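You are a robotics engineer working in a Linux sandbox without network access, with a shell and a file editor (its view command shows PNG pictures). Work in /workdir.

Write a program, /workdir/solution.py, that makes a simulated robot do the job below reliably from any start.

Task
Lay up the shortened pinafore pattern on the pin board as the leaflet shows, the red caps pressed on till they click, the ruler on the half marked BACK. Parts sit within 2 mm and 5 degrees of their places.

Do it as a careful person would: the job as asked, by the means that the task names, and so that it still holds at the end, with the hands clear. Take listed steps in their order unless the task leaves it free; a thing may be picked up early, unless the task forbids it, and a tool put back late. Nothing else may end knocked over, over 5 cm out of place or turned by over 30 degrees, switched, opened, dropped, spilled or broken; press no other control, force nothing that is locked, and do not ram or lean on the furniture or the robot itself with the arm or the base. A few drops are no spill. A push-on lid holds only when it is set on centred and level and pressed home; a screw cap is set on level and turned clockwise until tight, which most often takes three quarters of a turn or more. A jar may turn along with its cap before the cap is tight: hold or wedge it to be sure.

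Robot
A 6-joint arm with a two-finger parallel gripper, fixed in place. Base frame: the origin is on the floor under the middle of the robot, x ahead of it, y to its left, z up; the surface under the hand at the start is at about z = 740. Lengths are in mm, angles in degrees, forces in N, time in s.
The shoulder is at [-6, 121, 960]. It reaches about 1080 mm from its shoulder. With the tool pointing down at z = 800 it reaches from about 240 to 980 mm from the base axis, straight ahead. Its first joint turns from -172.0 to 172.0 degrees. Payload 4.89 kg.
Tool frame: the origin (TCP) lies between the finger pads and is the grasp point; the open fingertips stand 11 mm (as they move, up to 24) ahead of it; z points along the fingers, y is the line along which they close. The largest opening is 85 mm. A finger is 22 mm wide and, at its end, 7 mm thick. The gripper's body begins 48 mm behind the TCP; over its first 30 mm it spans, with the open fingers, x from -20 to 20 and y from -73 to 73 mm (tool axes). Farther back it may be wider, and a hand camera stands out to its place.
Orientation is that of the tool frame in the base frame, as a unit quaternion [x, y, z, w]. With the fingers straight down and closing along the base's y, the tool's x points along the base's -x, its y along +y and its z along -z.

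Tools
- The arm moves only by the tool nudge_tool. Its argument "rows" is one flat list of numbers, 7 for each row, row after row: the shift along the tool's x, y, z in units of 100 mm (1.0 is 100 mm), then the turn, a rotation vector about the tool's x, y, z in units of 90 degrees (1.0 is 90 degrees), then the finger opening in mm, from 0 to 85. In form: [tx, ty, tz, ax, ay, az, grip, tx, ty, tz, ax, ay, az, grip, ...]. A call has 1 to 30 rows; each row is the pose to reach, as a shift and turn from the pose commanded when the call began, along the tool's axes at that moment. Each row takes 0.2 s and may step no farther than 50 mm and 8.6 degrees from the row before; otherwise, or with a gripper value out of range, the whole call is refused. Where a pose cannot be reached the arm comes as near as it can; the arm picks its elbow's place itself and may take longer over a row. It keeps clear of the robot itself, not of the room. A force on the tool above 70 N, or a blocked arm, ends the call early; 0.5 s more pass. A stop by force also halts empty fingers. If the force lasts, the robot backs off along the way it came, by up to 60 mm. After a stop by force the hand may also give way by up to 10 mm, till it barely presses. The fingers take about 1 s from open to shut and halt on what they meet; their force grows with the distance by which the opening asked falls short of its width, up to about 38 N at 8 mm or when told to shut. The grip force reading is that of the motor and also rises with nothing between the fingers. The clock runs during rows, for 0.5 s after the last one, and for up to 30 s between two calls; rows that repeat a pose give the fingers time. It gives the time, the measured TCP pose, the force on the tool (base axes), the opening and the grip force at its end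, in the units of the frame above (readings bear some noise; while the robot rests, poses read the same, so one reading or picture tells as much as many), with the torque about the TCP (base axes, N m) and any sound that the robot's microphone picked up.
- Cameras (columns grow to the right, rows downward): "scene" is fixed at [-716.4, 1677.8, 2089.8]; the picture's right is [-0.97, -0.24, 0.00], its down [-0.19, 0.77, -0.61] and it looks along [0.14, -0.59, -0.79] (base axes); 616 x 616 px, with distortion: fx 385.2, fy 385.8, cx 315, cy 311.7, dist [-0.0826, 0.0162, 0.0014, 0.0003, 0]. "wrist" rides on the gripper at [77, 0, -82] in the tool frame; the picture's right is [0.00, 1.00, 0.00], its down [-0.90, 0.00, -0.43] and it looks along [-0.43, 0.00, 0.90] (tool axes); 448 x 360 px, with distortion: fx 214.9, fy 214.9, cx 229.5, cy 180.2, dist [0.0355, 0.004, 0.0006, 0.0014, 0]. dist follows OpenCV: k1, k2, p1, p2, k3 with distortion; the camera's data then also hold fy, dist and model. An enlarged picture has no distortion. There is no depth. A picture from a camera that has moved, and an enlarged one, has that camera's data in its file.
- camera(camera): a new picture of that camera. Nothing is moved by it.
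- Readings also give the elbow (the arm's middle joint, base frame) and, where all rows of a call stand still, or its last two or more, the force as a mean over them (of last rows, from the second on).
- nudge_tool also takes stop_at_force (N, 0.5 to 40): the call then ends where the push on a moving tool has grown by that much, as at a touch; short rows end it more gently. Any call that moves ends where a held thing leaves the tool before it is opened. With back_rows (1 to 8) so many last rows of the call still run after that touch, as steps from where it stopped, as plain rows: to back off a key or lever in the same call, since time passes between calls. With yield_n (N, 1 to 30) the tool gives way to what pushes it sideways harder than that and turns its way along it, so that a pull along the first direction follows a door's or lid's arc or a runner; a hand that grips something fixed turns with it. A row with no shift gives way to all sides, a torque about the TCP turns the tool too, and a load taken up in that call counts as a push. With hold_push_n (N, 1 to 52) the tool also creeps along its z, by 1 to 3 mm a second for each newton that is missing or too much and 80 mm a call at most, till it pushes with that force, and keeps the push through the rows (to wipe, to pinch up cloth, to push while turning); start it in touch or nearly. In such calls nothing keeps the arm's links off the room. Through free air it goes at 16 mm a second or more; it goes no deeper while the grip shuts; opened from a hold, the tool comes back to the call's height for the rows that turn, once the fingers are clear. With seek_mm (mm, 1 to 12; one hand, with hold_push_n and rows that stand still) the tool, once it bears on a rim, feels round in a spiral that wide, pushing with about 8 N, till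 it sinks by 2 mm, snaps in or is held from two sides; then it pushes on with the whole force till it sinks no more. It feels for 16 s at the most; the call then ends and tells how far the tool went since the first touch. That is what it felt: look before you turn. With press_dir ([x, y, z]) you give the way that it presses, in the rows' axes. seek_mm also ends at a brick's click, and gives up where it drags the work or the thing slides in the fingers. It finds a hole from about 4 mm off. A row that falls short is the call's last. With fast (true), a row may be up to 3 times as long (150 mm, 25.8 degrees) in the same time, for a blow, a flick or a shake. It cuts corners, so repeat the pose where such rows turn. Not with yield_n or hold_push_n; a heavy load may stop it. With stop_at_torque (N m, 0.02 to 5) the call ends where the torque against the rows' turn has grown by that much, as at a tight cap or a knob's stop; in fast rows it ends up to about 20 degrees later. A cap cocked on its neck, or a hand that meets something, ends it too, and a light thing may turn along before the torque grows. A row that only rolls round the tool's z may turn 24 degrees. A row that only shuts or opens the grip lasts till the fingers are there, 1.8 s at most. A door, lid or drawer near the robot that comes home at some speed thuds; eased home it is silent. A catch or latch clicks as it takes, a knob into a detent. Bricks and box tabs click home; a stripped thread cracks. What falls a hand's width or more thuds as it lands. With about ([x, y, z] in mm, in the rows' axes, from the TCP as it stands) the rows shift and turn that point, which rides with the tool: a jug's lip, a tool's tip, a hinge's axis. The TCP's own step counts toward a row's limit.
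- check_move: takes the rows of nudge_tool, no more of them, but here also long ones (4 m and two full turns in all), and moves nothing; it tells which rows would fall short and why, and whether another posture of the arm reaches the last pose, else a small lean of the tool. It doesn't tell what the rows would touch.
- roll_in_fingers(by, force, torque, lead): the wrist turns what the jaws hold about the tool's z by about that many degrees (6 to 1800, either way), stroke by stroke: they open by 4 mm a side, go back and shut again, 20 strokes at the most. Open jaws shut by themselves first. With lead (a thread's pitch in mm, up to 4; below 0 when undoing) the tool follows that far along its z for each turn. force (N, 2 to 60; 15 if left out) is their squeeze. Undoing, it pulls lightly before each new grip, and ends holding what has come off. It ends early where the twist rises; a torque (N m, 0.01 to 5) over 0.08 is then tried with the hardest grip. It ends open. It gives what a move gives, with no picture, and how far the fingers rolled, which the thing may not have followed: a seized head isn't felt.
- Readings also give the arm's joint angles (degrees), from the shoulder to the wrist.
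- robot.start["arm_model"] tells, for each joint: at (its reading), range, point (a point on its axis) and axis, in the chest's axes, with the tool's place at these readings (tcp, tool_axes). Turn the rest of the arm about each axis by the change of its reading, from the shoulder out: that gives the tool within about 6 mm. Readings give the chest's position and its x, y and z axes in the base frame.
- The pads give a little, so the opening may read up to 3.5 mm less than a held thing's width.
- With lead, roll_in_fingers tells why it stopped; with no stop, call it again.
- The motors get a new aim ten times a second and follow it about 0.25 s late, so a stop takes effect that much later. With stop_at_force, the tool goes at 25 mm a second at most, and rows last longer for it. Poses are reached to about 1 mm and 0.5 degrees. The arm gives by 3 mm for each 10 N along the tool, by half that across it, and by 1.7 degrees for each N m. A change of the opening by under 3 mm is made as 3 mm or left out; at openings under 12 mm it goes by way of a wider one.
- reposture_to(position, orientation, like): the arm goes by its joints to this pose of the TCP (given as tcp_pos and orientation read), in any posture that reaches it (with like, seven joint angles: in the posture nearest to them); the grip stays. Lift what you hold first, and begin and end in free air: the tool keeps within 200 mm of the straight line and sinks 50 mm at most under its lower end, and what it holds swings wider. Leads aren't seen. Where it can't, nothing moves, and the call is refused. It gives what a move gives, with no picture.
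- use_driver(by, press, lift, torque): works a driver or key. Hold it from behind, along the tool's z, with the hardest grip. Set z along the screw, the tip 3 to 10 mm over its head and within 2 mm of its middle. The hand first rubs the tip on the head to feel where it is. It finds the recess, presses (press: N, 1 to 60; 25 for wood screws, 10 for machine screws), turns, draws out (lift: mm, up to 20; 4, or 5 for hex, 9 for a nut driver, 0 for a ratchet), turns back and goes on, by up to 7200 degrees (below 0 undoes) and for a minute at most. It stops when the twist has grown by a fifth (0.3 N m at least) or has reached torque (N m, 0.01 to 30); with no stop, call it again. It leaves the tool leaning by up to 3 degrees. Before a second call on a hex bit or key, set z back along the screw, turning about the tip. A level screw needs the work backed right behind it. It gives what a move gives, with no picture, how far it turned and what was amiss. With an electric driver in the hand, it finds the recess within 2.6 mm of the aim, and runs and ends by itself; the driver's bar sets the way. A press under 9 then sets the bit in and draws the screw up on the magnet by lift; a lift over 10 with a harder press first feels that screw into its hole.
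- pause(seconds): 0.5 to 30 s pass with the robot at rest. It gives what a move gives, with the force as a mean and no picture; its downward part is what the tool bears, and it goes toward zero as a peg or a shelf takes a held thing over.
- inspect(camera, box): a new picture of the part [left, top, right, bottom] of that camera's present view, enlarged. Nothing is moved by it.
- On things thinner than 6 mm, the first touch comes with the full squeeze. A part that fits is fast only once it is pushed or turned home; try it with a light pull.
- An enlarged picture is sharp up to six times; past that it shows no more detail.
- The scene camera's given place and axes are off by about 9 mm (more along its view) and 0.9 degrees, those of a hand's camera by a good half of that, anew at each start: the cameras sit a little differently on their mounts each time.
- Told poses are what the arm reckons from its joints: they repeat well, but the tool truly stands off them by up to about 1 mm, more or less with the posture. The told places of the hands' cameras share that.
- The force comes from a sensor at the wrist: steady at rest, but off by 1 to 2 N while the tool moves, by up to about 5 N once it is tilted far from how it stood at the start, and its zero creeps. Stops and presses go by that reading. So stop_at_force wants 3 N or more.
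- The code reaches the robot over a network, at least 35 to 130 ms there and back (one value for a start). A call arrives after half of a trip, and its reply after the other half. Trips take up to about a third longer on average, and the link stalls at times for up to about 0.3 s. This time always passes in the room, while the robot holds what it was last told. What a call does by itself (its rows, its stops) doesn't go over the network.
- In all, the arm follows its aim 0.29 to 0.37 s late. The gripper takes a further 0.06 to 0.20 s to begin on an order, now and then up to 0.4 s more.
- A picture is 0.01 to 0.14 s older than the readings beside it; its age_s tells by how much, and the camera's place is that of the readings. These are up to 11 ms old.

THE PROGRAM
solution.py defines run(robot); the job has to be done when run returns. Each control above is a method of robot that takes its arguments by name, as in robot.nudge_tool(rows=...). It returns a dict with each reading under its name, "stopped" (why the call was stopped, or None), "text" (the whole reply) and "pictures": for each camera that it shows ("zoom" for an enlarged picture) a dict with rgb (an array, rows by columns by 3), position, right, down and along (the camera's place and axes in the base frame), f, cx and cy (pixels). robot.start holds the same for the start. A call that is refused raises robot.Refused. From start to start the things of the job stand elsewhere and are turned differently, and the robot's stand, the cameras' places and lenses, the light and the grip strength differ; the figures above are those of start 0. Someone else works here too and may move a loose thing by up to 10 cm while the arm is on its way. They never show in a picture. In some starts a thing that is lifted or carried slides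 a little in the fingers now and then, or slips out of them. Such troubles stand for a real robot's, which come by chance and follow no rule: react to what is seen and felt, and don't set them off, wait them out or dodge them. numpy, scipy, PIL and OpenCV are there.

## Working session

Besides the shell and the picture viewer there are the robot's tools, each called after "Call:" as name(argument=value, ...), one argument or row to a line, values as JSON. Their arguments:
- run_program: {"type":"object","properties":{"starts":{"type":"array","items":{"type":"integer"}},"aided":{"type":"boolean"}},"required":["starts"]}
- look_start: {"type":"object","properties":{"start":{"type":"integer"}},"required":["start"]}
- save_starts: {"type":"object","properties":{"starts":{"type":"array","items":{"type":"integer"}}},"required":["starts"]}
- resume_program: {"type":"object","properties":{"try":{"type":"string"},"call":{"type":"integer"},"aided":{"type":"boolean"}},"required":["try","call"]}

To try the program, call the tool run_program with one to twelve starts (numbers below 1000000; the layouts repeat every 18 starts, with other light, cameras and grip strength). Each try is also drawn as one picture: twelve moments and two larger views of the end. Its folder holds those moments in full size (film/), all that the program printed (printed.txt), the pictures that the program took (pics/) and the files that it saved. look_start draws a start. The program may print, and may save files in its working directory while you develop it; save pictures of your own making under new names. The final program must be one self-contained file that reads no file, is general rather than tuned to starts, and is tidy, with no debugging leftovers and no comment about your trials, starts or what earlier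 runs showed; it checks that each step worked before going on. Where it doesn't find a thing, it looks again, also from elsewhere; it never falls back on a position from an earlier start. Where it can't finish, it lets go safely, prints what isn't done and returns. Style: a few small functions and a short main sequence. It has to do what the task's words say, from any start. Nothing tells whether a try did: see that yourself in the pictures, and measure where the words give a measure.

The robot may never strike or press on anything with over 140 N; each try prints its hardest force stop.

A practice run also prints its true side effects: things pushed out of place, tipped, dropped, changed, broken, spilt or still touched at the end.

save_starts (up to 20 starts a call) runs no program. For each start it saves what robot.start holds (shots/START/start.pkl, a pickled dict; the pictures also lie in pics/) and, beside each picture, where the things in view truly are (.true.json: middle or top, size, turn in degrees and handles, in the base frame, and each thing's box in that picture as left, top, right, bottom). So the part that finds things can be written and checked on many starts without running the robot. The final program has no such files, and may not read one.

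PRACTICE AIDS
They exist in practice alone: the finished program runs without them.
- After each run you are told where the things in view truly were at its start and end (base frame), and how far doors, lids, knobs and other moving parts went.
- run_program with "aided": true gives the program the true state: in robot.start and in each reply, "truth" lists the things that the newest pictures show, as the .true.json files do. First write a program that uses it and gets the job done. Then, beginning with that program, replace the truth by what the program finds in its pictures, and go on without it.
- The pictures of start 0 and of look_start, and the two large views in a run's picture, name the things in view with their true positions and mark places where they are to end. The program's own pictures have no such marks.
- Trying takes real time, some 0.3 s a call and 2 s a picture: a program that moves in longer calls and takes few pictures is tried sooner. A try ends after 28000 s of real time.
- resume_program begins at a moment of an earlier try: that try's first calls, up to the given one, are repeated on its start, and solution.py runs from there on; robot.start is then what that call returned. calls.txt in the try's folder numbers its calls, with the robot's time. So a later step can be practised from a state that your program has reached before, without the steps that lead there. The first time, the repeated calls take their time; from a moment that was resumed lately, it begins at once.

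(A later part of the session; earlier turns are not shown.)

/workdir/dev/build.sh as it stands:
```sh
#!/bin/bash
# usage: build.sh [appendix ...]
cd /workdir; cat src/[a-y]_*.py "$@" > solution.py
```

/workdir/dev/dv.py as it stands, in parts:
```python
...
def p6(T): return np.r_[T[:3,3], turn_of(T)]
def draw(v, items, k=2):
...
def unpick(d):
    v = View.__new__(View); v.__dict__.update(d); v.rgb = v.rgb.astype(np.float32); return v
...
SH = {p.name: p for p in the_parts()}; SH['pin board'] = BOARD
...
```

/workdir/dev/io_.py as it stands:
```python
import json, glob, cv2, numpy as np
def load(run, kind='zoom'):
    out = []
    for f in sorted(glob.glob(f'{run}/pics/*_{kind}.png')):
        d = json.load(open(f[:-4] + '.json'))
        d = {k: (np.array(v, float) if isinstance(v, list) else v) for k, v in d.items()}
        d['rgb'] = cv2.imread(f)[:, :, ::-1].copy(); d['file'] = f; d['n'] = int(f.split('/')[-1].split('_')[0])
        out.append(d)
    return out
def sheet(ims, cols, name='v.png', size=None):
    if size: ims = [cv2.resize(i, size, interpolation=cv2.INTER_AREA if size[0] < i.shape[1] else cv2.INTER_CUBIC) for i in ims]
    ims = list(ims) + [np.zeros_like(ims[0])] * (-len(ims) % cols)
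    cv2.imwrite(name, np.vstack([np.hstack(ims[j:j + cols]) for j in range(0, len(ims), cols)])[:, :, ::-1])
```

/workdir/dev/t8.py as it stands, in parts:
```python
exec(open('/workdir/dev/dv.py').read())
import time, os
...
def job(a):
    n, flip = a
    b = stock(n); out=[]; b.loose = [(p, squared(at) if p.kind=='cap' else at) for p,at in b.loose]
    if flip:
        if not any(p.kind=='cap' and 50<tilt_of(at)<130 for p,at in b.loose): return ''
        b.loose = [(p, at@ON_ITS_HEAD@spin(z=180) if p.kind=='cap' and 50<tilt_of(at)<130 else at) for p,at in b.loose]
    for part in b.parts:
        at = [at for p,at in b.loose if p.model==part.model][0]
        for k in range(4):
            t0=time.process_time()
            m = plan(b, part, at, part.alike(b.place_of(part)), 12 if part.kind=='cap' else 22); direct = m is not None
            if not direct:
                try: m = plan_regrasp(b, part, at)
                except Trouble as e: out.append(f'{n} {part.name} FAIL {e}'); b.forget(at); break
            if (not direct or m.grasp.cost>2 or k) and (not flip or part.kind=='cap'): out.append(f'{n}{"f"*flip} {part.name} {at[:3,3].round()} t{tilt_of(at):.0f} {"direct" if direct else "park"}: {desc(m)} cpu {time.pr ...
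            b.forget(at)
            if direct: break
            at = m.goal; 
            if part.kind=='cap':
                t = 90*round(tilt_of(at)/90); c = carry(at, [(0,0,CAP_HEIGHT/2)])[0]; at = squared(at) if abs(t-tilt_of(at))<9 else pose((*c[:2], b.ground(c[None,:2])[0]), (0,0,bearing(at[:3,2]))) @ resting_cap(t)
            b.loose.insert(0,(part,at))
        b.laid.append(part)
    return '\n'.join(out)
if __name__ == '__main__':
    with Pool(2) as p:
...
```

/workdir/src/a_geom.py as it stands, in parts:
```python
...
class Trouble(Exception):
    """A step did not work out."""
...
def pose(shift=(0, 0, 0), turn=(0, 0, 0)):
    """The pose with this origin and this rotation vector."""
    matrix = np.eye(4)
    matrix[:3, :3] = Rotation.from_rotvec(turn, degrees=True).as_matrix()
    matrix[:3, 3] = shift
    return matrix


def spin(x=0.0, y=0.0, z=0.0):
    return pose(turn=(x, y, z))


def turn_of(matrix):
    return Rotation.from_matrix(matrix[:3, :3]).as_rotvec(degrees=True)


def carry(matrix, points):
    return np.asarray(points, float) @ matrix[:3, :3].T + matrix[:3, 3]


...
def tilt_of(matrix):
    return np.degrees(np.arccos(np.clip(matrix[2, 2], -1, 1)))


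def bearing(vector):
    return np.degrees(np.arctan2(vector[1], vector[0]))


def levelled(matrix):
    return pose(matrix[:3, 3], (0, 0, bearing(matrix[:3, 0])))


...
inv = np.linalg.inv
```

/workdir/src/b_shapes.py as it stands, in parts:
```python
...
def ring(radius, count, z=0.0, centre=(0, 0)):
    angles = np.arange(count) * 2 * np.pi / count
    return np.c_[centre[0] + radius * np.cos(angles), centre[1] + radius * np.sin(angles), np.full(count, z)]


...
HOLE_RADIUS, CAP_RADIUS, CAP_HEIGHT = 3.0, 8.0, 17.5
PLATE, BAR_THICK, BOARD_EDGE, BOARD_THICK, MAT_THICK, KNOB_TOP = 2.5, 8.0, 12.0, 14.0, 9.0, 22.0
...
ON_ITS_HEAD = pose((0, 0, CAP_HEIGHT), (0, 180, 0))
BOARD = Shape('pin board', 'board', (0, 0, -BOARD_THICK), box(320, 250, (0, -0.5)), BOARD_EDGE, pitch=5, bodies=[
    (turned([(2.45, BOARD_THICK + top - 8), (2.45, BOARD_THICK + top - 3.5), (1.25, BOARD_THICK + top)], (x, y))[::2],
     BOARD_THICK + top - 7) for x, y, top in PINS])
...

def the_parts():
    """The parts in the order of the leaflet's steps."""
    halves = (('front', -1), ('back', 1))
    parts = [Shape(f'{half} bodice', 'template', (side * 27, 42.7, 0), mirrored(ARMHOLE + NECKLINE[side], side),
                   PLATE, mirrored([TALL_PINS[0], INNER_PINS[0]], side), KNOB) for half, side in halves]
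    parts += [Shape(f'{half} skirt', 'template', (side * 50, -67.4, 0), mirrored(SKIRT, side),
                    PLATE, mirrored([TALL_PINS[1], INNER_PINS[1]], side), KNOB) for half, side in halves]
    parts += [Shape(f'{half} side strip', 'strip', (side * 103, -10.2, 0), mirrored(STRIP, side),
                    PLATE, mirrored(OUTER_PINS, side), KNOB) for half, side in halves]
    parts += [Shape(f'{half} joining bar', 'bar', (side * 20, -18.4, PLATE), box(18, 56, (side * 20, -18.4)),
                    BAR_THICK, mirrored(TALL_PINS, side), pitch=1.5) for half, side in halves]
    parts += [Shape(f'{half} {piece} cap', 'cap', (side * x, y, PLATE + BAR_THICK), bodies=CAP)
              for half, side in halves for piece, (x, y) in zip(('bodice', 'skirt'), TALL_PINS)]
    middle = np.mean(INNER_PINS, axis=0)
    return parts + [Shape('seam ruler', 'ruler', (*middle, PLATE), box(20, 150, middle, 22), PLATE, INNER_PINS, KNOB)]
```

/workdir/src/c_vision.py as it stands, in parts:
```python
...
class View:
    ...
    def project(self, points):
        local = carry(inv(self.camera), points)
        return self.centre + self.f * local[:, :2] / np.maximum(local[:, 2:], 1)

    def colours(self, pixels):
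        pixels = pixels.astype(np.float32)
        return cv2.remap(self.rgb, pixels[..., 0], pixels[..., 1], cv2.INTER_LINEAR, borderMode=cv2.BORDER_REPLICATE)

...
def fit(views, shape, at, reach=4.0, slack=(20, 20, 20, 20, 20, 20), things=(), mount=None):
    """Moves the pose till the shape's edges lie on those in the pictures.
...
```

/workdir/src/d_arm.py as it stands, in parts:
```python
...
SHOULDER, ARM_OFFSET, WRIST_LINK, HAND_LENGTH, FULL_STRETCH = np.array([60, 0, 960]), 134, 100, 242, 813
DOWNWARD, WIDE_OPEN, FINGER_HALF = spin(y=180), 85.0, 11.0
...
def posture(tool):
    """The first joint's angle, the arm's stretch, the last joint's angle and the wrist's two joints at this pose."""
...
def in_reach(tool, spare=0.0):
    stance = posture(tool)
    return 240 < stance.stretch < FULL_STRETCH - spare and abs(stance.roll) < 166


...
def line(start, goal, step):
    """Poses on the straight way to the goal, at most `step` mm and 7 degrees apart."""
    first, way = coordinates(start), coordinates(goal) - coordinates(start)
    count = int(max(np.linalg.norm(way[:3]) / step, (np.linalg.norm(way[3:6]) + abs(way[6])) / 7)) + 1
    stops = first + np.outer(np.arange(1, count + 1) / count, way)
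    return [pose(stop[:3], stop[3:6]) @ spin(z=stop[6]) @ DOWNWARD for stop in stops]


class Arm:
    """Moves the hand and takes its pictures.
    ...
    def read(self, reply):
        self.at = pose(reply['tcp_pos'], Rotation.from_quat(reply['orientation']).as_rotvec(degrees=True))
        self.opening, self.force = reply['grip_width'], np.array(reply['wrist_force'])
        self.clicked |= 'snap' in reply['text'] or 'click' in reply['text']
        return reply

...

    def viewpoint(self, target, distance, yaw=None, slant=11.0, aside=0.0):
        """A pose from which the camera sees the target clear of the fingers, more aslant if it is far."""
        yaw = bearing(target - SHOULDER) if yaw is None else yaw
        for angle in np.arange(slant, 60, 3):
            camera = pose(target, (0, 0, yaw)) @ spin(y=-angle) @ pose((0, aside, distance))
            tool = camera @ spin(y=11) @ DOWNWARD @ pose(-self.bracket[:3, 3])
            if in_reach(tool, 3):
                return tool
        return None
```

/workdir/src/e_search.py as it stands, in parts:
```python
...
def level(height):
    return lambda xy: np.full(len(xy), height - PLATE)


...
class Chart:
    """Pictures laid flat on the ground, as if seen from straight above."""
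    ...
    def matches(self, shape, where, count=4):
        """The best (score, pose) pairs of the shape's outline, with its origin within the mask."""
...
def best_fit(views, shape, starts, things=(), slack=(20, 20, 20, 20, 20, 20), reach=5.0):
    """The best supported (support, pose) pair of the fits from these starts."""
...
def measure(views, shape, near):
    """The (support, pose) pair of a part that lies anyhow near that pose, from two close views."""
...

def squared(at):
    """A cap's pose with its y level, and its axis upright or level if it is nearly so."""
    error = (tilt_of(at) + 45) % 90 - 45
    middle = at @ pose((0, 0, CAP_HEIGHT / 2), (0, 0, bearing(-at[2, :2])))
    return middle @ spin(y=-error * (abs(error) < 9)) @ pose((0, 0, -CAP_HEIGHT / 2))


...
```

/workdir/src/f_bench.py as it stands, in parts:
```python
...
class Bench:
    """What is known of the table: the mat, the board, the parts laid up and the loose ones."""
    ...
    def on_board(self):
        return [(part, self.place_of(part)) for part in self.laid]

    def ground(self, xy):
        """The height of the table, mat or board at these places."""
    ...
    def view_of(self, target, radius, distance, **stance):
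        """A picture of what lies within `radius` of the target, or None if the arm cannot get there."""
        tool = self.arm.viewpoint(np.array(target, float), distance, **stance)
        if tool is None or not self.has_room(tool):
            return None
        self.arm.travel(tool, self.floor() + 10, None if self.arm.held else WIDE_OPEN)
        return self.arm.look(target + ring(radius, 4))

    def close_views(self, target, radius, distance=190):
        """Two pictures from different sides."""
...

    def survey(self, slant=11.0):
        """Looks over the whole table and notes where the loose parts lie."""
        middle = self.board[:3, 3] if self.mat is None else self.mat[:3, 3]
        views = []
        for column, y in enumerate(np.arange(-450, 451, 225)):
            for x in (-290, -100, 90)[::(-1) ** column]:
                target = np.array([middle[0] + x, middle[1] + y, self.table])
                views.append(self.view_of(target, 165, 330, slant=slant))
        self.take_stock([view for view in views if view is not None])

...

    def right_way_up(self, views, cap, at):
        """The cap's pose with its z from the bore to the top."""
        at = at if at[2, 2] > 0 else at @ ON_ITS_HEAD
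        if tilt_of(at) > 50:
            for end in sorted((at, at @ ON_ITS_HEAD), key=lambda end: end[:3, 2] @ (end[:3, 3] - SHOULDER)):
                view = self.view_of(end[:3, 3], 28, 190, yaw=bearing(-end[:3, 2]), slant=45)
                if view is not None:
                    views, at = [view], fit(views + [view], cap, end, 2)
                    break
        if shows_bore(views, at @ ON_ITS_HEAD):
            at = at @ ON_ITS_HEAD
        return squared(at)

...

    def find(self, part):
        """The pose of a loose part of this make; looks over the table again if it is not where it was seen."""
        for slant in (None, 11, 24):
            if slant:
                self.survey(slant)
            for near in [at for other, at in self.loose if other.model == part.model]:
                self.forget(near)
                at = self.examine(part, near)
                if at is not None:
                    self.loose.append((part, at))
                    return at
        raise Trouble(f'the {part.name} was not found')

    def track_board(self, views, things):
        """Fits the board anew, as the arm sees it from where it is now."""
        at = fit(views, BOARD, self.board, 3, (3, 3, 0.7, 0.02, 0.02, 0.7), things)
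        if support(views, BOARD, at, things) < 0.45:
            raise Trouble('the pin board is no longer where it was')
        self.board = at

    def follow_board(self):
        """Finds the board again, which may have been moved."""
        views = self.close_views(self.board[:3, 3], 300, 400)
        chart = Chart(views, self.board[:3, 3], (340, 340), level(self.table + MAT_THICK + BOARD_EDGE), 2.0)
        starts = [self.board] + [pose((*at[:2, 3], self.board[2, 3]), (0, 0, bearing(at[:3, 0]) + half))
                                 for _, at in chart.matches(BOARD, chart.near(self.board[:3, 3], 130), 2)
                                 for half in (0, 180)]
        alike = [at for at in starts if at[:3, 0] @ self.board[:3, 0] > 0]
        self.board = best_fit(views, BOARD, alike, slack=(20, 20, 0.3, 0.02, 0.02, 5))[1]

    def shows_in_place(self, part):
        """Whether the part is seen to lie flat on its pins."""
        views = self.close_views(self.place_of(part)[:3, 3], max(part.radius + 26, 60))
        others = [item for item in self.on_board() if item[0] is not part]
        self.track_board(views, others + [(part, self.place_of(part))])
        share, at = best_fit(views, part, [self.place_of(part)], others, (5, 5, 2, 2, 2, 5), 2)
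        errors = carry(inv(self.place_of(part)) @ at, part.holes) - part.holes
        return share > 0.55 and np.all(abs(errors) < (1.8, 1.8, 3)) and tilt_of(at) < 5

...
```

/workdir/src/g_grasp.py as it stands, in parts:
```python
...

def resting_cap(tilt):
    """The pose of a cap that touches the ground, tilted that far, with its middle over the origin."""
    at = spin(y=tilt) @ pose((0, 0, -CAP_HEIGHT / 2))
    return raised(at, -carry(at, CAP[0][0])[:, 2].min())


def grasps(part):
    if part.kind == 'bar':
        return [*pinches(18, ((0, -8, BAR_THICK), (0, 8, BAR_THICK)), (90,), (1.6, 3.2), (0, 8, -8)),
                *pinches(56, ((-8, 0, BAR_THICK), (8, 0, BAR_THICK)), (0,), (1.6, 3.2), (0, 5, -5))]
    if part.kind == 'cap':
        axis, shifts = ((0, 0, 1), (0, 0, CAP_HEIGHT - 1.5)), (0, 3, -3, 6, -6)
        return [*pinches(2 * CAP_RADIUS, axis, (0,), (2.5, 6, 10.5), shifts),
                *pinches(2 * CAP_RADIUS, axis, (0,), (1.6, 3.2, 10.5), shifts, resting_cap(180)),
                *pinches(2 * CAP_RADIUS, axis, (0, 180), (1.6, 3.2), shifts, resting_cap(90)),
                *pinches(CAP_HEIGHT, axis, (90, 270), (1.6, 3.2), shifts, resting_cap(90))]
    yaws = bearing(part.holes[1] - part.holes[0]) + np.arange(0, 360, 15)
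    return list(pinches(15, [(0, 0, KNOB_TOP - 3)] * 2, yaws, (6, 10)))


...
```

```bash
cd /workdir && python3 - <<'E'
s = open('src/e_search.py').read()
a = s.index('def squared('); 
s = s[:a] + '''def bore_shade(view, face):
    """How bright the middle of the cap's face at this pose is against its rim; only its upper half is sure to show."""
    shades = []
    for points, rank in ((np.vstack([ring(1, 8), ring(2, 16)]), 10), (ring(5.7, 24), 30)):
        upper = carry(face, points[points @ face[2, :3] > -0.6])
        shades.append(np.percentile(view.colours(view.project(upper)[None])[0, :, 0], rank))
    return shades[0] / max(shades[1], 1)


'''
open('src/e_search.py','w').write(s)
s = open('src/f_bench.py').read()
a = s.index('    def right_way_up('); b = s.index('    def find(self')
s = s[:a] + '''    def at_rest(self, views, cap, at):
        """The cap's pose, set square on the ground if it nearly stands or lies there."""
        middle, tilt = carry(at, [(0, 0, CAP_HEIGHT / 2)]), 90 * round(tilt_of(at) / 90)
        rest = pose((*middle[0, :2], self.ground(middle[:, :2])[0]), (0, 0, bearing(at[:3, 2]))) @ resting_cap(tilt)
        if abs(tilt - tilt_of(at)) < 12 and abs(rest[2, 3] - at[2, 3]) < 4:
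            return fit(views, cap, rest, 1.5, (5, 5, 0.01, 0.01, 0.01, 10))
        return at

    def right_way_up(self, views, cap, at):
        """The cap's pose with its z from the bore to the top and its y level; looks at an end of a lying cap."""
        at = self.at_rest(views, cap, at if at[2, 2] > 0 else at @ ON_ITS_HEAD)
        if tilt_of(at) > 50:
            for end in sorted((at, at @ ON_ITS_HEAD), key=lambda end: end[:3, 2] @ (end[:3, 3] - SHOULDER)):
                view = self.view_of(end[:3, 3], 28, 190, yaw=bearing(-end[:3, 2]), slant=45, leeway=18)
                if view is not None:
                    views, at = [view], end
                    break
        if np.mean([bore_shade(view, at @ ON_ITS_HEAD) for view in views]) < 0.85:
            at = at @ ON_ITS_HEAD
        return at @ spin(z=bearing(-at[2, :2]))

    def examine(self, part, near):
        """The exact pose of a loose part that was seen near that pose, or None."""
        views = self.close_views(near[:3, 3] + [0, 0, 5], part.radius + 26)
        share, at = measure(views, part, near)
        if share < 0.6 or any(other.kind == part.kind and np.hypot(*(at - its)[:2, 3]) < 9 for other, its in self.on_board()):
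            return None
        return self.right_way_up(views, part, at) if part.kind == 'cap' else at

''' + s[b:]
open('src/f_bench.py','w').write(s)
s = open('src/d_arm.py').read()
s = s.replace('''slant=11.0, aside=0.0):
        """A pose from which the camera sees the target clear of the fingers, more aslant if it is far."""''', '''slant=11.0, aside=0.0, leeway=48):
        """A pose from which the camera sees the target clear of the fingers, as near that slant as the arm can."""''')
s = s.replace("for angle in np.arange(slant, 60, 3):\n            camera = pose(target, (0, 0, yaw)) @ spin(y=-angle)", "for change in sorted(range(-leeway, min(leeway, 60 - slant) + 1, 3), key=abs):\n            camera = pose(target, (0, 0, yaw)) @ spin(y=-slant - change)")
s = s.replace("slant=11.0, aside=0.0, leeway=48", "slant=11, aside=0.0, leeway=48")
open('src/d_arm.py','w').write(s)
s = open('src/f_bench.py').read()
s = s.replace("def survey(self, slant=11.0)", "def survey(self, slant=11)")
open('src/f_bench.py','w').write(s)
# move resting_cap to the shapes
g = open('src/g_grasp.py').read()
a = g.index('def resting_cap'); b = g.index('def grasps(')
rc = g[a:b]; open('src/g_grasp.py','w').write(g[:a]+g[b:])
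s = open('src/b_shapes.py').read()
s = s.replace('def the_parts():', rc + 'def the_parts():')
open('src/b_shapes.py','w').write(s)
E
cat > /tmp/a.py <<'E'
exec(open('/workdir/dev/dv.py').read())
from multiprocessing import Pool
C = pickle.load(open('/tmp/caps.pkl','rb'))
cap = SH['front bodice cap']
def job(c):
    V = list(map(unpick, c['views'])); near = c['at'].copy(); mid = carry(near, [(0,0,8.75)])[0]
    g = 740 if mid[2] < 753.5 else 749
    near = pose((*mid[:2], g))
    s, at = measure(V, cap, near)
    b = Bench(None); b.ground = lambda xy: np.full(len(xy), g+0.0)
    a2 = b.at_rest(V, cap, at if at[2,2]>0 else at @ ON_ITS_HEAD)
    if tilt_of(a2) > 50:
        v = unpick(c['third']); V = [v]
        a2 = max((a2, a2@ON_ITS_HEAD), key=lambda e: e[:3,2] @ (v.camera[:3,3]-e[:3,3]))
    r = [bore_shade(v, a2@ON_ITS_HEAD) for v in V]
    v = V[0]; p = v.project(carry(a2, [(0,0,12)]))[0].round().astype(int); im = draw(v, [(cap,a2)], 1)
    im = cv2.getRectSubPix(im, (150,150), tuple(map(float,p)))
    cv2.putText(im, f'{np.mean(r):.2f}', (2,14), 0, .5, (255,255,0), 1)
    return c['run'], c['i'], round(s,2), at[:3,3].round(1), round(tilt_of(at)), round(tilt_of(a2)), np.round(r,2), im
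if __name__=='__main__':
  with Pool(2) as p: R = p.map(job, C)
  R.sort(key=lambda r: r[6].mean())
  for r in R:
      if r[2]<0.75 or r[6].mean()<0.97 or r[5] not in (0,90): print(*r[:7])
  sheet([r[7] for r in R[:54]], 9, 'v.png')
E
time python3 /tmp/a.py
```

```text
021_start34 59 1.0 [635.5 137.2 751.6] 0 0 [0.24 0.27]
021_start34 68 1.0 [637.9 139.7 751.8] 0 0 [0.24 0.27]
020_start1 83 0.78 [ 620.2 -106.6  747.7] 92 90 [0.26]
021_start34 57 1.0 [448.2  45.9 742.4] 0 0 [0.22 0.3 ]
021_start34 66 1.0 [632.4 136.6 751.9] 0 0 [0.23 0.29]
021_start25 56 0.81 [657.9 711.2 747.6] 87 90 [0.27]
021_start32 57 0.9 [549.3 719.8 747. ] 87 90 [0.27]
020_start16 51 0.93 [447.7  45.4 741.5] 0 0 [0.22 0.33]
020_start4 67 1.0 [565.7 140.7 751.2] 0 0 [0.24 0.32]
021_start32 60 0.89 [376.6 497.5 747.2] 88 90 [0.34]
021_start23 60 0.86 [ 629.2 -112.1  748.4] 94 90 [0.39]
020_start16 87 0.91 [550.4  71.9 756.9] 86 90 [0.43]
020_start16 65 0.93 [550.8  71.8 755.6] 85 90 [0.44]
021_start32 58 0.9 [363.1 497.4 746.9] 84 90 [0.48]
020_start16 52 0.93 [556.3  75.5 756.2] 85 90 [0.5]
021_start32 59 0.86 [360.  407.5 747.2] 86 90 [0.5]
021_start19 69 0.9 [615.   59.9 757. ] 87 90 [0.52]
020_start1 56 0.82 [ 620.3 -106.3  747.9] 92 90 [0.54]
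021_start19 62 0.88 [605.5  70.4 756.8] 86 90 [0.55]
021_start25 77 0.95 [415.6 459.7 747.9] 88 90 [0.55]
021_start34 67 0.87 [552.5 140.1 757. ] 86 90 [0.56]
020_start4 72 0.92 [635.5 137.1 756.6] 87 90 [0.59]
021_start19 61 0.85 [608.3 -18.1 757.5] 87 90 [0.59]
021_start34 58 0.93 [552.7  81.1 756.8] 84 90 [0.59]
020_start4 68 0.94 [634.7 134.9 756.3] 86 90 [0.6]
021_start34 60 0.91 [552.4 138.5 756.4] 86 90 [0.6]
021_start34 73 0.93 [632.8 129.7 757.3] 87 90 [0.61]
021_start34 61 0.87 [624.6 138.7 757.4] 87 90 [0.62]
021_start19 63 0.9 [605.8 -17.5 756.7] 84 90 [0.64]
021_start26 56 0.94 [573.4 -22.2 757.1] 89 90 [0.9]
021_start23 66 0.91 [ 674.4 -114.7  746.4] 86 90 [0.91]
020_start4 57 0.85 [447.3 136.6 748.9] 93 90 [0.92]
021_start19 60 0.83 [ 620.6 -105.9  747.6] 90 90 [0.96]
021_start19 54 0.97 [512.9  11.6 740.1] 1 1 [1.06 1.04]
real	0m24.741s
user	0m45.859s
sys	0m0.847s
```

View /workdir/v.png

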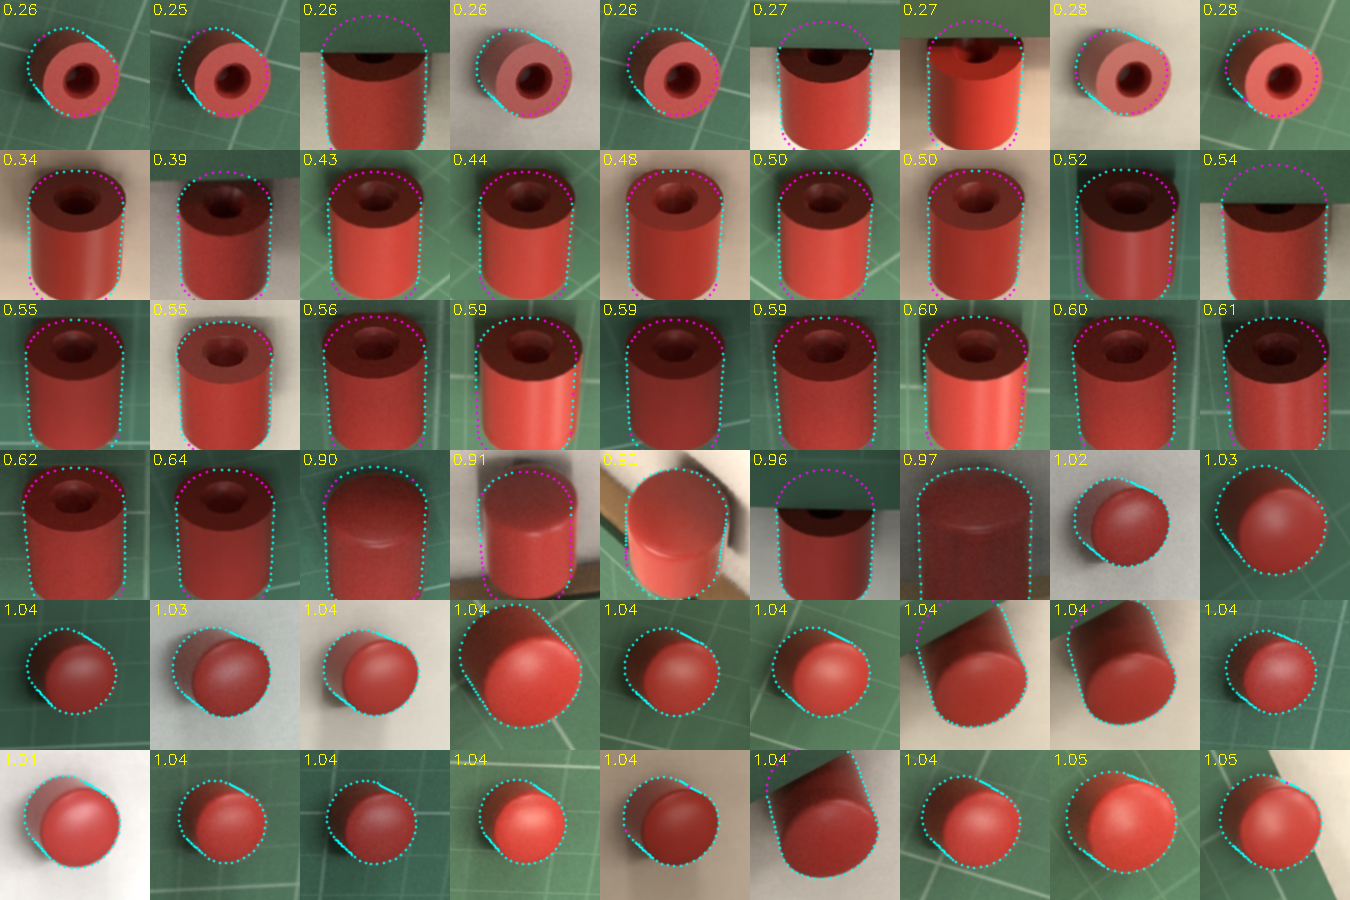

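```bash
cd /workdir && sed -i 's/for view in views\]) < 0.85:/for view in views]) < 0.78:/' src/f_bench.py && cat > /tmp/exp.py <<'E'


def run(robot):
    arm = Arm(robot)
    for y in (-100, 30, 150, 300):
        for x in (220, 260, 300, 340, 380):
            out = []
            for z, lean, yaw in ((766, 0, 0), (766, 0, 90), (766, 0, -90), (860, 0, 0), (766, 20, 0), (766, -20, 0)):
                t = np.array([x, y, z], float)
                goal = pose(t, (0, 0, bearing(t - SHOULDER))) @ spin(y=lean) @ spin(z=yaw) @ DOWNWARD
                way = line(arm.aim, goal, 60)[-28:]
                rows = [float(v) for g in way for s in [inv(arm.aim) @ g] for v in (*s[:3, 3] / 100, *turn_of(s) / 90, 85)]
                r = robot.check_move(rows=rows)
                out.append(f"[{z},{lean},{yaw}] st {posture(goal).stretch:.0f}: {r['text'][:90]}")
            print(x, y); print('\n'.join(out))
E
dev/build.sh /tmp/exp.py
```

```text
(no output)
```

Call:
run_program(
  starts=[13],
  aided=true,
)

```text
start 13: the program ran to its end; ended at 14 s after 120 calls; force stops 0; side effects: none; picture: runs/022_start13/film.png
truly, at the start (base frame, mm): pin board middle [645.0, 260.0, 767.0], turned -90.0 degrees; back bodice template middle [711.0, 28.0, 760.0], turned -94.0 degrees; back skirt template middle [439.0, 42.0, 756.0], turned 90.0 degrees; back side strip middle [703.0, -45.0, 760.0], turned -112.0 degrees; joining bar middle [477.0, -120.0, 753.0], turned -112.0 degrees; front bodice template middle [711.0, 493.0, 760.0], turned -86.0 degrees; front skirt template middle [552.0, 507.0, 760.0], turned -93.0 degrees; front side strip middle [725.0, 623.0, 760.0], turned 63.0 degrees; joining bar middle [469.0, 631.0, 751.0], turned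 32.0 degrees; seam ruler middle [617.0, -154.0, 751.0], turned 89.0 degrees; press cap middle [546.0, 19.0, 758.0], turned 82.0 degrees; pattern work board middle [635.0, 260.0, 744.0], turned -90.0 degrees
truly, at the end (base frame, mm): pin board middle [645.0, 260.0, 767.0], turned -90.0 degrees; back bodice template middle [711.0, 28.0, 760.0], turned -94.0 degrees; back skirt template middle [439.0, 42.0, 756.0], turned 90.0 degrees; back side strip middle [703.0, -45.0, 760.0], turned -112.0 degrees; joining bar middle [477.0, -120.0, 753.0], turned -112.0 degrees; front bodice template middle [711.0, 493.0, 760.0], turned -86.0 degrees; front skirt template middle [552.0, 507.0, 760.0], turned -93.0 degrees; front side strip middle [725.0, 623.0, 760.0], turned 63.0 degrees; joining bar middle [469.0, 631.0, 751.0], turned 32.0 degrees; seam ruler middle [617.0, -154.0, 751.0], turned 89.0 degrees; press cap middle [546.0, 19.0, 758.0], turned 82.0 degrees; pattern work board middle [635.0, 260.0, 744.0], turned -90.0 degrees
ow is in reach
[766,-20,0] st 12: would fall short: row 7, 8, 9 (row 7: the arm would meet the robot's body; short by 25.0 m
300 150
[766,0,0] st 157: every row is in reach
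[766,0,90] st 157: every row is in reach
[766,0,-90] st 157: every row is in reach
[860,0,0] st 206: every row is in reach
[766,20,0] st 254: every row is in reach
[766,-20,0] st 53: would fall short: row 7, 8 (row 7: the arm would meet the robot's body; short by 41.0 mm a
340 150
[766,0,0] st 194: every row is in reach
[766,0,90] st 194: every row is in reach
[766,0,-90] st 194: every row is in reach
[860,0,0] st 236: every row is in reach
[766,20,0] st 290: every row is in reach
[766,-20,0] st 97: would fall short: row 6, 7 (row 6: the arm would meet the robot's body; short by 5.0 mm an
380 150
[766,0,0] st 232: every row is in reach
[766,0,90] st 232: every row is in reach
[766,0,-90] st 232: every row is in reach
[860,0,0] st 268: every row is in reach
[766,20,0] st 327: every row is in reach
[766,-20,0] st 140: would fall short: row 7 (row 7: the arm would meet the robot's body; short by 20.0 mm and 
220 300
[766,0,0] st 218: every row is in reach
[766,0,90] st 218: every row is in reach
[766,0,-90] st 218: every row is in reach
[860,0,0] st 256: every row is in reach
[766,20,0] st 313: every row is in reach
[766,-20,0] st 124: would fall short: row 11, 12 (row 11: the arm would meet the robot's body; short by 32.0 m
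260 300
[766,0,0] st 240: every row is in reach
[766,0,90] st 240: every row is in reach
[766,0,-90] st 240: every row is in reach
[860,0,0] st 274: every row is in reach
[766,20,0] st 335: every row is in reach
[766,-20,0] st 148: would fall short: row 11 (row 11: the arm would meet the robot's body; short by 23.0 mm an
300 300
[766,0,0] st 264: every row is in reach
[766,0,90] st 264: every row is in reach
[766,0,-90] st 264: every row is in reach
[860,0,0] st 296: every row is in reach
[766,20,0] st 359: every row is in reach
[766,-20,0] st 175: every row is in reach
340 300
[766,0,0] st 292: every row is in reach
[766,0,90] st 292: every row is in reach
[766,0,-90] st 292: every row is in reach
[860,0,0] st 321: every row is in reach
[766,20,0] st 386: every row is in reach
[766,-20,0] st 204: every row is in reach
380 300
[766,0,0] st 321: every row is in reach
[766,0,90] st 321: every row is in reach
[766,0,-90] st 321: every row is in reach
[860,0,0] st 348: every row is in reach
[766,20,0] st 415: every row is in reach
[766,-20,0] st 235: every row is in reach
```

```bash
cd /workdir && python3 - <<'E'
import re
xy=None; R=[]
for l in open('runs/022_start13/printed.txt'):
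    m = re.match(r'\[(.*?)\] st (\S+): (.*)', l)
    if m: R.append((float(m[2]), xy, m[1], 'ok' if 'every' in m[3] else m[3][17:90]))
    else: xy = l.strip()
for r in sorted(R):
    if r[0] < 200 and r[2] not in ('766,0,90','766,0,-90'): print(*r)
print([r for r in R if r[0]>=200 and r[3]!='ok'])
E
```

```text
12.0 260 150 766,-20,0  row 7, 8, 9 (row 7: the arm would meet the robot's body; short by 25.0 m
19.0 300 30 766,-20,0  row 6, 7 (row 6: the arm would meet the robot's body; short by 55.0 mm a
21.0 300 -100 766,-20,0  row 6, 7 (row 6: the arm would meet the robot's body; short by 61.0 mm a
49.0 220 30 766,0,0  row 7, 8 (row 7: the arm would meet the robot's body; short by 51.0 mm a
51.0 340 30 766,-20,0  row 5, 6 (row 5: the arm would meet the robot's body; short by 22.0 mm a
53.0 300 150 766,-20,0  row 7, 8 (row 7: the arm would meet the robot's body; short by 41.0 mm a
58.0 220 -100 766,0,0  row 7, 8 (row 7: the arm would meet the robot's body; short by 53.0 mm a
60.0 260 -100 766,-20,0  row 6, 7, 8 (row 6: the arm would meet the robot's body; short by 38.0 m
70.0 260 30 766,0,0  row 6, 7 (row 6: the arm would meet the robot's body; short by 18.0 mm a
72.0 340 -100 766,-20,0  row 6, 7 (row 6: the arm would meet the robot's body; short by 32.0 mm a
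78.0 220 150 766,-20,0  row 7, 8, 9, 10 (row 7: the arm would meet the robot's body; short by 9.
88.0 220 150 766,0,0  row 7, 8 (row 7: the arm would meet the robot's body; short by 21.0 mm a
92.0 260 -100 766,0,0  row 7, 8 (row 7: the arm would meet the robot's body; short by 23.0 mm a
97.0 340 150 766,-20,0  row 6, 7 (row 6: the arm would meet the robot's body; short by 5.0 mm an
102.0 380 30 766,-20,0  row 6 (row 6: the arm would meet the robot's body; short by 49.0 mm and 
106.0 260 30 766,-20,0  row 5, 6, 7 (row 5: the arm would meet the robot's body; short by 19.0 m
109.0 220 -100 766,-20,0  row 6, 7, 8 (row 6: the arm would meet the robot's body; short by 55.0 m
112.0 300 30 766,0,0  row 7 (row 7: the arm would meet the robot's body; short by 40.0 mm and 
118.0 220 30 766,-20,0  row 6, 7, 8 (row 6: the arm would meet the robot's body; short by 50.0 m
119.0 380 -100 766,-20,0  row 7 (row 7: the arm would meet the robot's body; short by 50.0 mm and 
121.0 260 150 766,0,0  row 7 (row 7: the arm would meet the robot's body; short by 38.0 mm and 
124.0 220 300 766,-20,0  row 11, 12 (row 11: the arm would meet the robot's body; short by 32.0 m
127.0 220 30 766,20,0  row 8 (row 8: the arm would meet the robot's body; short by 30.0 mm and 
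132.0 300 -100 766,0,0  row 7 (row 7: the arm would meet the robot's body; short by 29.0 mm and 
140.0 380 150 766,-20,0  row 7 (row 7: the arm would meet the robot's body; short by 20.0 mm and 
142.0 220 30 860,0,0  row 7 (row 7: the arm would meet the robot's body; short by 43.0 mm and 
146.0 220 -100 860,0,0  row 7 (row 7: the arm would meet the robot's body; short by 42.0 mm and 
148.0 260 300 766,-20,0  row 11 (row 11: the arm would meet the robot's body; short by 23.0 mm an
151.0 260 30 860,0,0  row 6 (row 6: the arm would meet the robot's body; short by 6.0 mm and 0
154.0 220 -100 766,20,0 ok
155.0 340 30 766,0,0 ok
157.0 300 150 766,0,0 ok
160.0 220 150 860,0,0 ok
163.0 260 -100 860,0,0 ok
169.0 260 30 766,20,0 ok
172.0 340 -100 766,0,0 ok
174.0 300 30 860,0,0 ok
175.0 300 300 766,-20,0 ok
180.0 260 150 860,0,0 ok
187.0 220 150 766,20,0 ok
188.0 300 -100 860,0,0 ok
192.0 260 -100 766,20,0 ok
194.0 340 150 766,0,0 ok
198.0 380 30 766,0,0 ok
[]
```

```bash
cd /workdir && sed -i 's/return 240 < stance.stretch/return 185 < stance.stretch/' src/d_arm.py && cat > /tmp/a.py <<'E'
exec(open('/workdir/dev/dv.py').read())
ims=[]
for run in ('021_start35','021_start21'):
    d = pickle.load(open(f'/workdir/runs/{run}/trace.pkl','rb'))
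    F = [f for f in d['fits'] if 'ruler' in f[0]]
    ims += [d['views'][F[0][1][0]]['rgb'], d['views'][F[-1][1][0]]['rgb']]
sheet(ims, 2, 'v.png', (672,540))
E
python3 /tmp/a.py; ls runs/00[1-6]*/pics | head -40
```

```text
runs/002_start1/pics:
000_scene.json
000_scene.png
000_wrist.json
000_wrist.png

runs/003_start6/pics:
000_scene.json
000_scene.png
000_wrist.json
000_wrist.png
003_wrist.json
003_wrist.png
004_zoom.json
004_zoom.png
005_zoom.json
005_zoom.png
006_zoom.json
006_zoom.png

runs/004_start6/pics:
000_scene.json
000_scene.png
000_wrist.json
000_wrist.png
003_wrist.json
003_wrist.png
004_zoom.json
004_zoom.png
005_zoom.json
005_zoom.png
006_zoom.json
006_zoom.png
007_zoom.json
007_zoom.png
008_zoom.json
008_zoom.png
009_zoom.json
009_zoom.png
010_zoom.json
```

View /workdir/v.png

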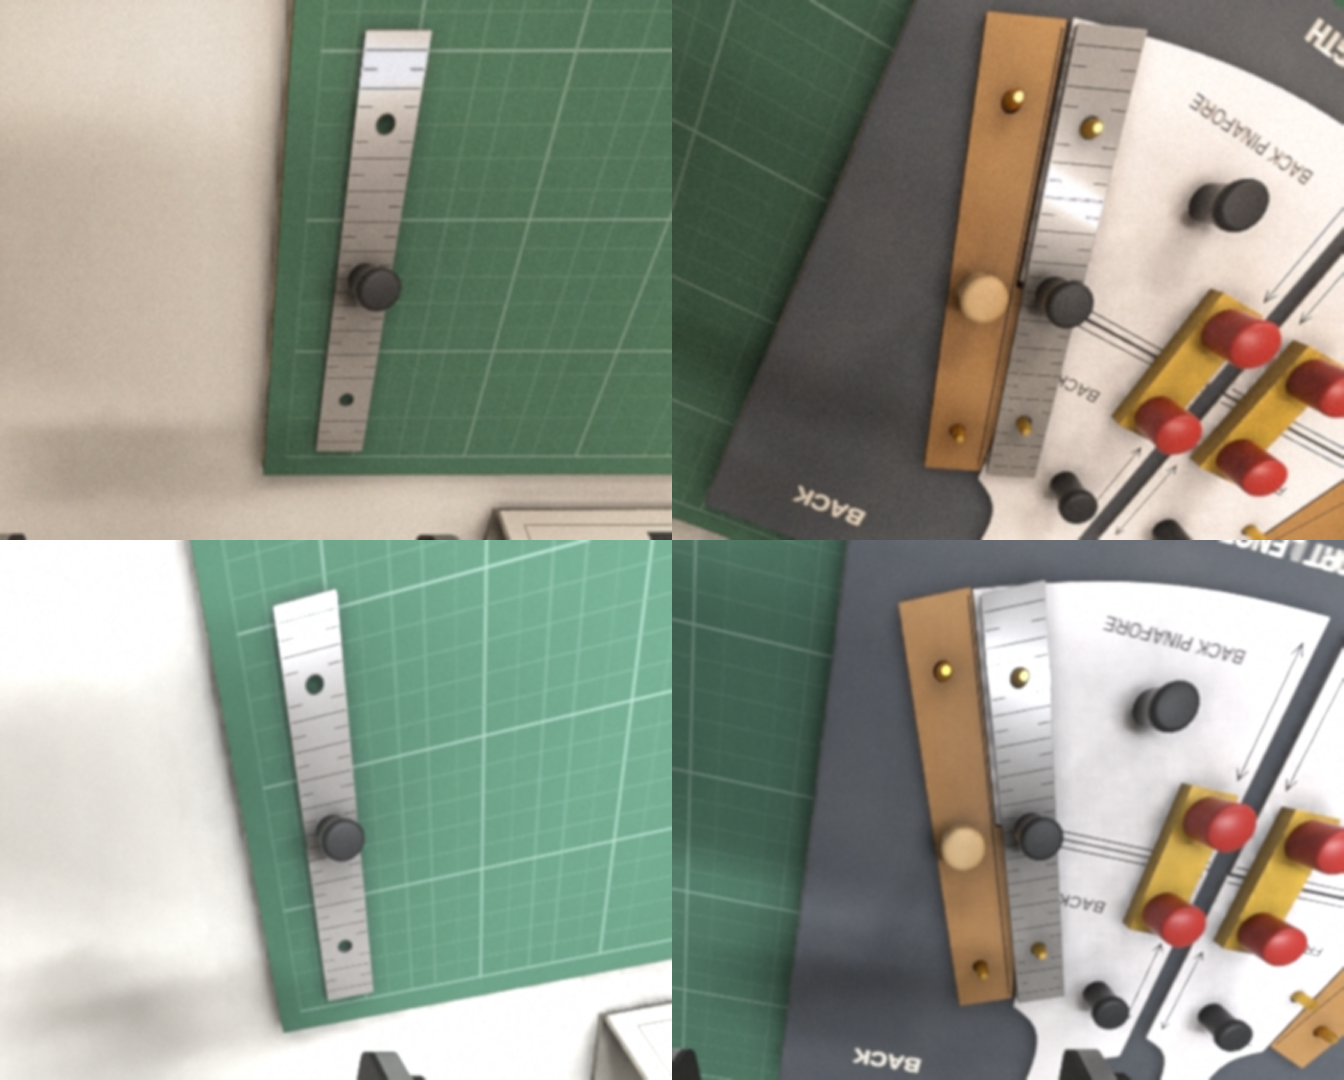

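```bash
cd /workdir && cat > /tmp/a.py <<'E'
exec(open('/workdir/dev/dv.py').read())
from multiprocessing import Pool
import time
def job(run):
    d = pickle.load(open(f'/workdir/runs/{run}/trace.pkl','rb')); out=[]
    F = [(i,f) for i,f in enumerate(d['fits']) if f[0]=='pin board' and len(f[1])==2 and not f[3]]
    F = [(i,f) for i,f in F if d['fits'][i+1][0]=='pin board']
    rng = np.random.default_rng(1)
    for i,f in F[:1]+F[-1:]:
        true = d['fits'][i+1][2]; V = [unpick(d['views'][k]) for k in f[1]]
        for k in range(3):
            b = Bench(None); b.table = true[2,3]-9; a = rng.uniform(0,6.28); r = (8,50,100)[k]
            b.laid = [SH[n] for n,_ in d['fits'][i+1][3][:-1]]
            b.board = pose((r*np.cos(a), r*np.sin(a), 0)) @ true @ spin(z=rng.uniform(-25,25)*(k>0)); b.close_views = lambda *a: V
            t=time.process_time(); b.follow_board(); out.append(f'{run} {i} {len(b.laid)} {r} {p6(inv(true)@b.board)} {time.process_time()-t:.0f}s')
    return out
if __name__=='__main__':
  with Pool(2) as p:
    for r in p.imap(job, ['021_start19','021_start34','021_start23','021_start26','021_start29','021_start31','021_start32','021_start33']): print('\n'.join(r), flush=True)
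E
time python3 /tmp/a.py
```

```text
021_start19 6 1 8 [ 0.58 -0.28 -1.18  0.17  0.04  0.03] 4s
021_start19 6 1 50 [ 0.59 -0.29 -1.2   0.17  0.04  0.04] 3s
021_start19 6 1 100 [ 0.59 -0.28 -1.2   0.17  0.04  0.04] 4s
021_start19 65 9 8 [ 0.9  -0.27 -1.45  0.12  0.07  0.16] 3s
021_start19 65 9 50 [ 0.49 -0.54 -0.92  0.11  0.05  0.03] 3s
021_start19 65 9 100 [ 0.53 -0.53 -0.94  0.11  0.05  0.06] 3s
021_start34 18 3 8 [ 0.71 -0.45 -1.42  0.15  0.07 -0.05] 4s
021_start34 18 3 50 [ 0.72 -0.45 -1.42  0.15  0.07 -0.05] 3s
021_start34 18 3 100 [ 0.72 -0.45 -1.41  0.15  0.07 -0.05] 4s
021_start34 70 9 8 [ 1.04 -0.77 -1.59  0.15  0.16  0.25] 3s
021_start34 70 9 50 [ 0.42 -0.97 -0.84  0.16  0.13  0.1 ] 3s
021_start34 70 9 100 [ 0.42 -0.98 -0.85  0.16  0.12  0.11] 4s
021_start23 16 3 8 [ 0.73  0.42 -0.76 -0.    0.    0.08] 4s
021_start23 16 3 50 [ 0.73  0.42 -0.76 -0.    0.    0.08] 4s
021_start23 16 3 100 [ 0.73  0.42 -0.76 -0.    0.    0.07] 3s
021_start23 16 3 8 [ 0.73  0.42 -0.77 -0.    0.    0.08] 3s
021_start23 16 3 50 [ 0.73  0.41 -0.76 -0.    0.    0.08] 3s
021_start23 16 3 100 [ 0.73  0.42 -0.76 -0.    0.    0.08] 3s
021_start26 6 1 8 [ 0.66  0.73 -0.69  0.    0.   -0.  ] 3s
021_start26 6 1 50 [ 0.65  0.73 -0.66  0.    0.   -0.01] 3s
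021_start26 6 1 100 [ 0.66  0.74 -0.69  0.    0.   -0.  ] 4s
021_start26 6 1 8 [ 0.65  0.72 -0.64 -0.    0.   -0.01] 3s
021_start26 6 1 50 [ 0.66  0.73 -0.68 -0.    0.   -0.01] 3s
021_start26 6 1 100 [ 0.67  0.74 -0.7   0.    0.   -0.  ] 3s
021_start29 34 6 8 [-0.41  0.18 -1.42  0.02 -0.12 -0.02] 3s
021_start29 34 6 50 [-0.41  0.18 -1.44  0.02 -0.12 -0.02] 3s
021_start29 34 6 100 [-0.41  0.18 -1.45  0.02 -0.12 -0.02] 4s
021_start29 34 6 8 [-0.42  0.17 -1.44  0.02 -0.12 -0.02] 3s
021_start29 34 6 50 [-0.42  0.17 -1.43  0.02 -0.12 -0.02] 3s
021_start29 34 6 100 [-0.41  0.18 -1.46  0.02 -0.12 -0.02] 3s
021_start31 42 8 8 [ 1.25 -0.09 -1.91  0.17  0.02  0.16] 3s
021_start31 42 8 50 [ 0.84 -0.55 -1.33  0.18  0.01  0.21] 3s
021_start31 42 8 100 [ 0.35 -1.11 -0.21  0.18  0.02  0.15] 4s
021_start31 100 11 8 [ 1.33 -0.93 -1.76  0.27  0.14  0.19] 3s
021_start31 100 11 50 [ 0.12 -1.46 -0.49  0.25  0.12  0.14] 3s
021_start31 100 11 100 [ 0.11 -1.55 -0.38  0.26  0.12  0.16] 3s
021_start32 1 0 8 [ 0.78 -0.13 -1.18 -0.    0.01  0.02] 4s
021_start32 1 0 50 [ 0.78 -0.14 -1.18  0.    0.01  0.02] 4s
021_start32 1 0 100 [ 0.75 -0.15 -1.13 -0.    0.01  0.02] 4s
021_start32 1 0 8 [ 1.06 -0.07 -1.51  0.01  0.01  0.03] 3s
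021_start32 1 0 50 [ 0.74 -0.14 -1.13 -0.    0.01  0.02] 3s
021_start32 1 0 100 [ 0.76 -0.14 -1.15  0.    0.01  0.02] 3s
021_start33 62 10 8 [ 0.2   0.07 -0.99 -0.    0.   -0.05] 4s
021_start33 62 10 50 [ 0.2   0.07 -0.98 -0.    0.   -0.04] 4s
021_start33 62 10 100 [ 0.2   0.05 -0.97 -0.   -0.   -0.05] 3s
021_start33 170 11 8 [ 0.18 -0.25 -0.95 -0.02  0.3   0.28] 2s
021_start33 170 11 50 [ 0.19 -0.24 -0.95 -0.02  0.3   0.28] 4s
021_start33 170 11 100 [ 0.18 -0.26 -0.93 -0.02  0.3   0.28] 3s
real	1m21.686s
user	2m27.125s
sys	0m13.261s
```

```bash
cd /workdir && python3 - <<'E'
s = open('src/f_bench.py').read()
s = s.replace("""            raise Trouble('the pin board is no longer where it was')
        self.board = at
""", """            raise Trouble('the pin board is no longer where it was')
        self.board = levelled(at)
""")
a = s.index('    def follow_board'); b = s.index('    def shows_in_place')
s = s[:a] + '''    def follow_board(self):
        """Finds the board again, which may have been moved."""
        middle = self.board[:3, 3]
        views = self.close_views(middle, 300, 400)
        chart = Chart(views, middle, (340, 340), level(middle[2] + BOARD_EDGE), 2.0)
        starts = [pose((*at[:2, 3], middle[2]), (0, 0, bearing(at[:3, 0]) + half))
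                  for _, at in chart.matches(BOARD, chart.near(middle, 130), 2) for half in (0, 180)]
        starts = [at for at in [self.board] + starts if at[:3, 0] @ self.board[:3, 0] > 0]
        self.board = levelled(best_fit(views, BOARD, starts, self.on_board(), (20, 20, 0.02, 0.01, 0.01, 5))[1])

''' + s[b:]
open('src/f_bench.py','w').write(s)
E
python3 /tmp/a.py | awk 'NR%4==0'; python3 dev/t8.py 2>&1 | grep -c park; sed -i "s/squared(at) if p.kind=='cap' else at/at/" dev/t8.py; dev/build.sh dev/trace.py
```

```text
021_start19 65 9 8 [ 0.5  -0.69 -0.03  0.13  0.08 -0.03] 3s
021_start34 18 3 50 [ 0.58 -0.58 -0.02  0.17  0.08 -0.2 ] 4s
021_start34 70 9 100 [ 0.74 -1.39 -0.02  0.17  0.16  0.14] 4s
021_start23 16 3 8 [ 0.67  0.28 -0.02 -0.    0.    0.03] 4s
021_start26 6 1 50 [ 0.49  0.52 -0.01  0.02  0.01 -0.05] 4s
021_start26 6 1 100 [ 0.48  0.49 -0.01  0.02  0.01 -0.05] 4s
021_start29 34 6 8 [-0.05  0.   -0.02  0.05 -0.14 -0.22] 4s
021_start31 42 8 50 [ 0.33 -1.14 -0.01  0.2   0.02  0.09] 5s
021_start31 100 11 100 [ 1.07 -1.77 -0.02  0.28  0.13  0.23] 5s
021_start32 1 0 8 [ 1.   -0.41 -0.02  0.01  0.02 -0.16] 4s
021_start33 62 10 50 [ 0.13 -0.4  -0.02 -0.    0.02 -0.01] 5s
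021_start33 170 11 100 [ 0.53 -0.74 -0.01 -0.02  0.31  0.31] 3s
0
```

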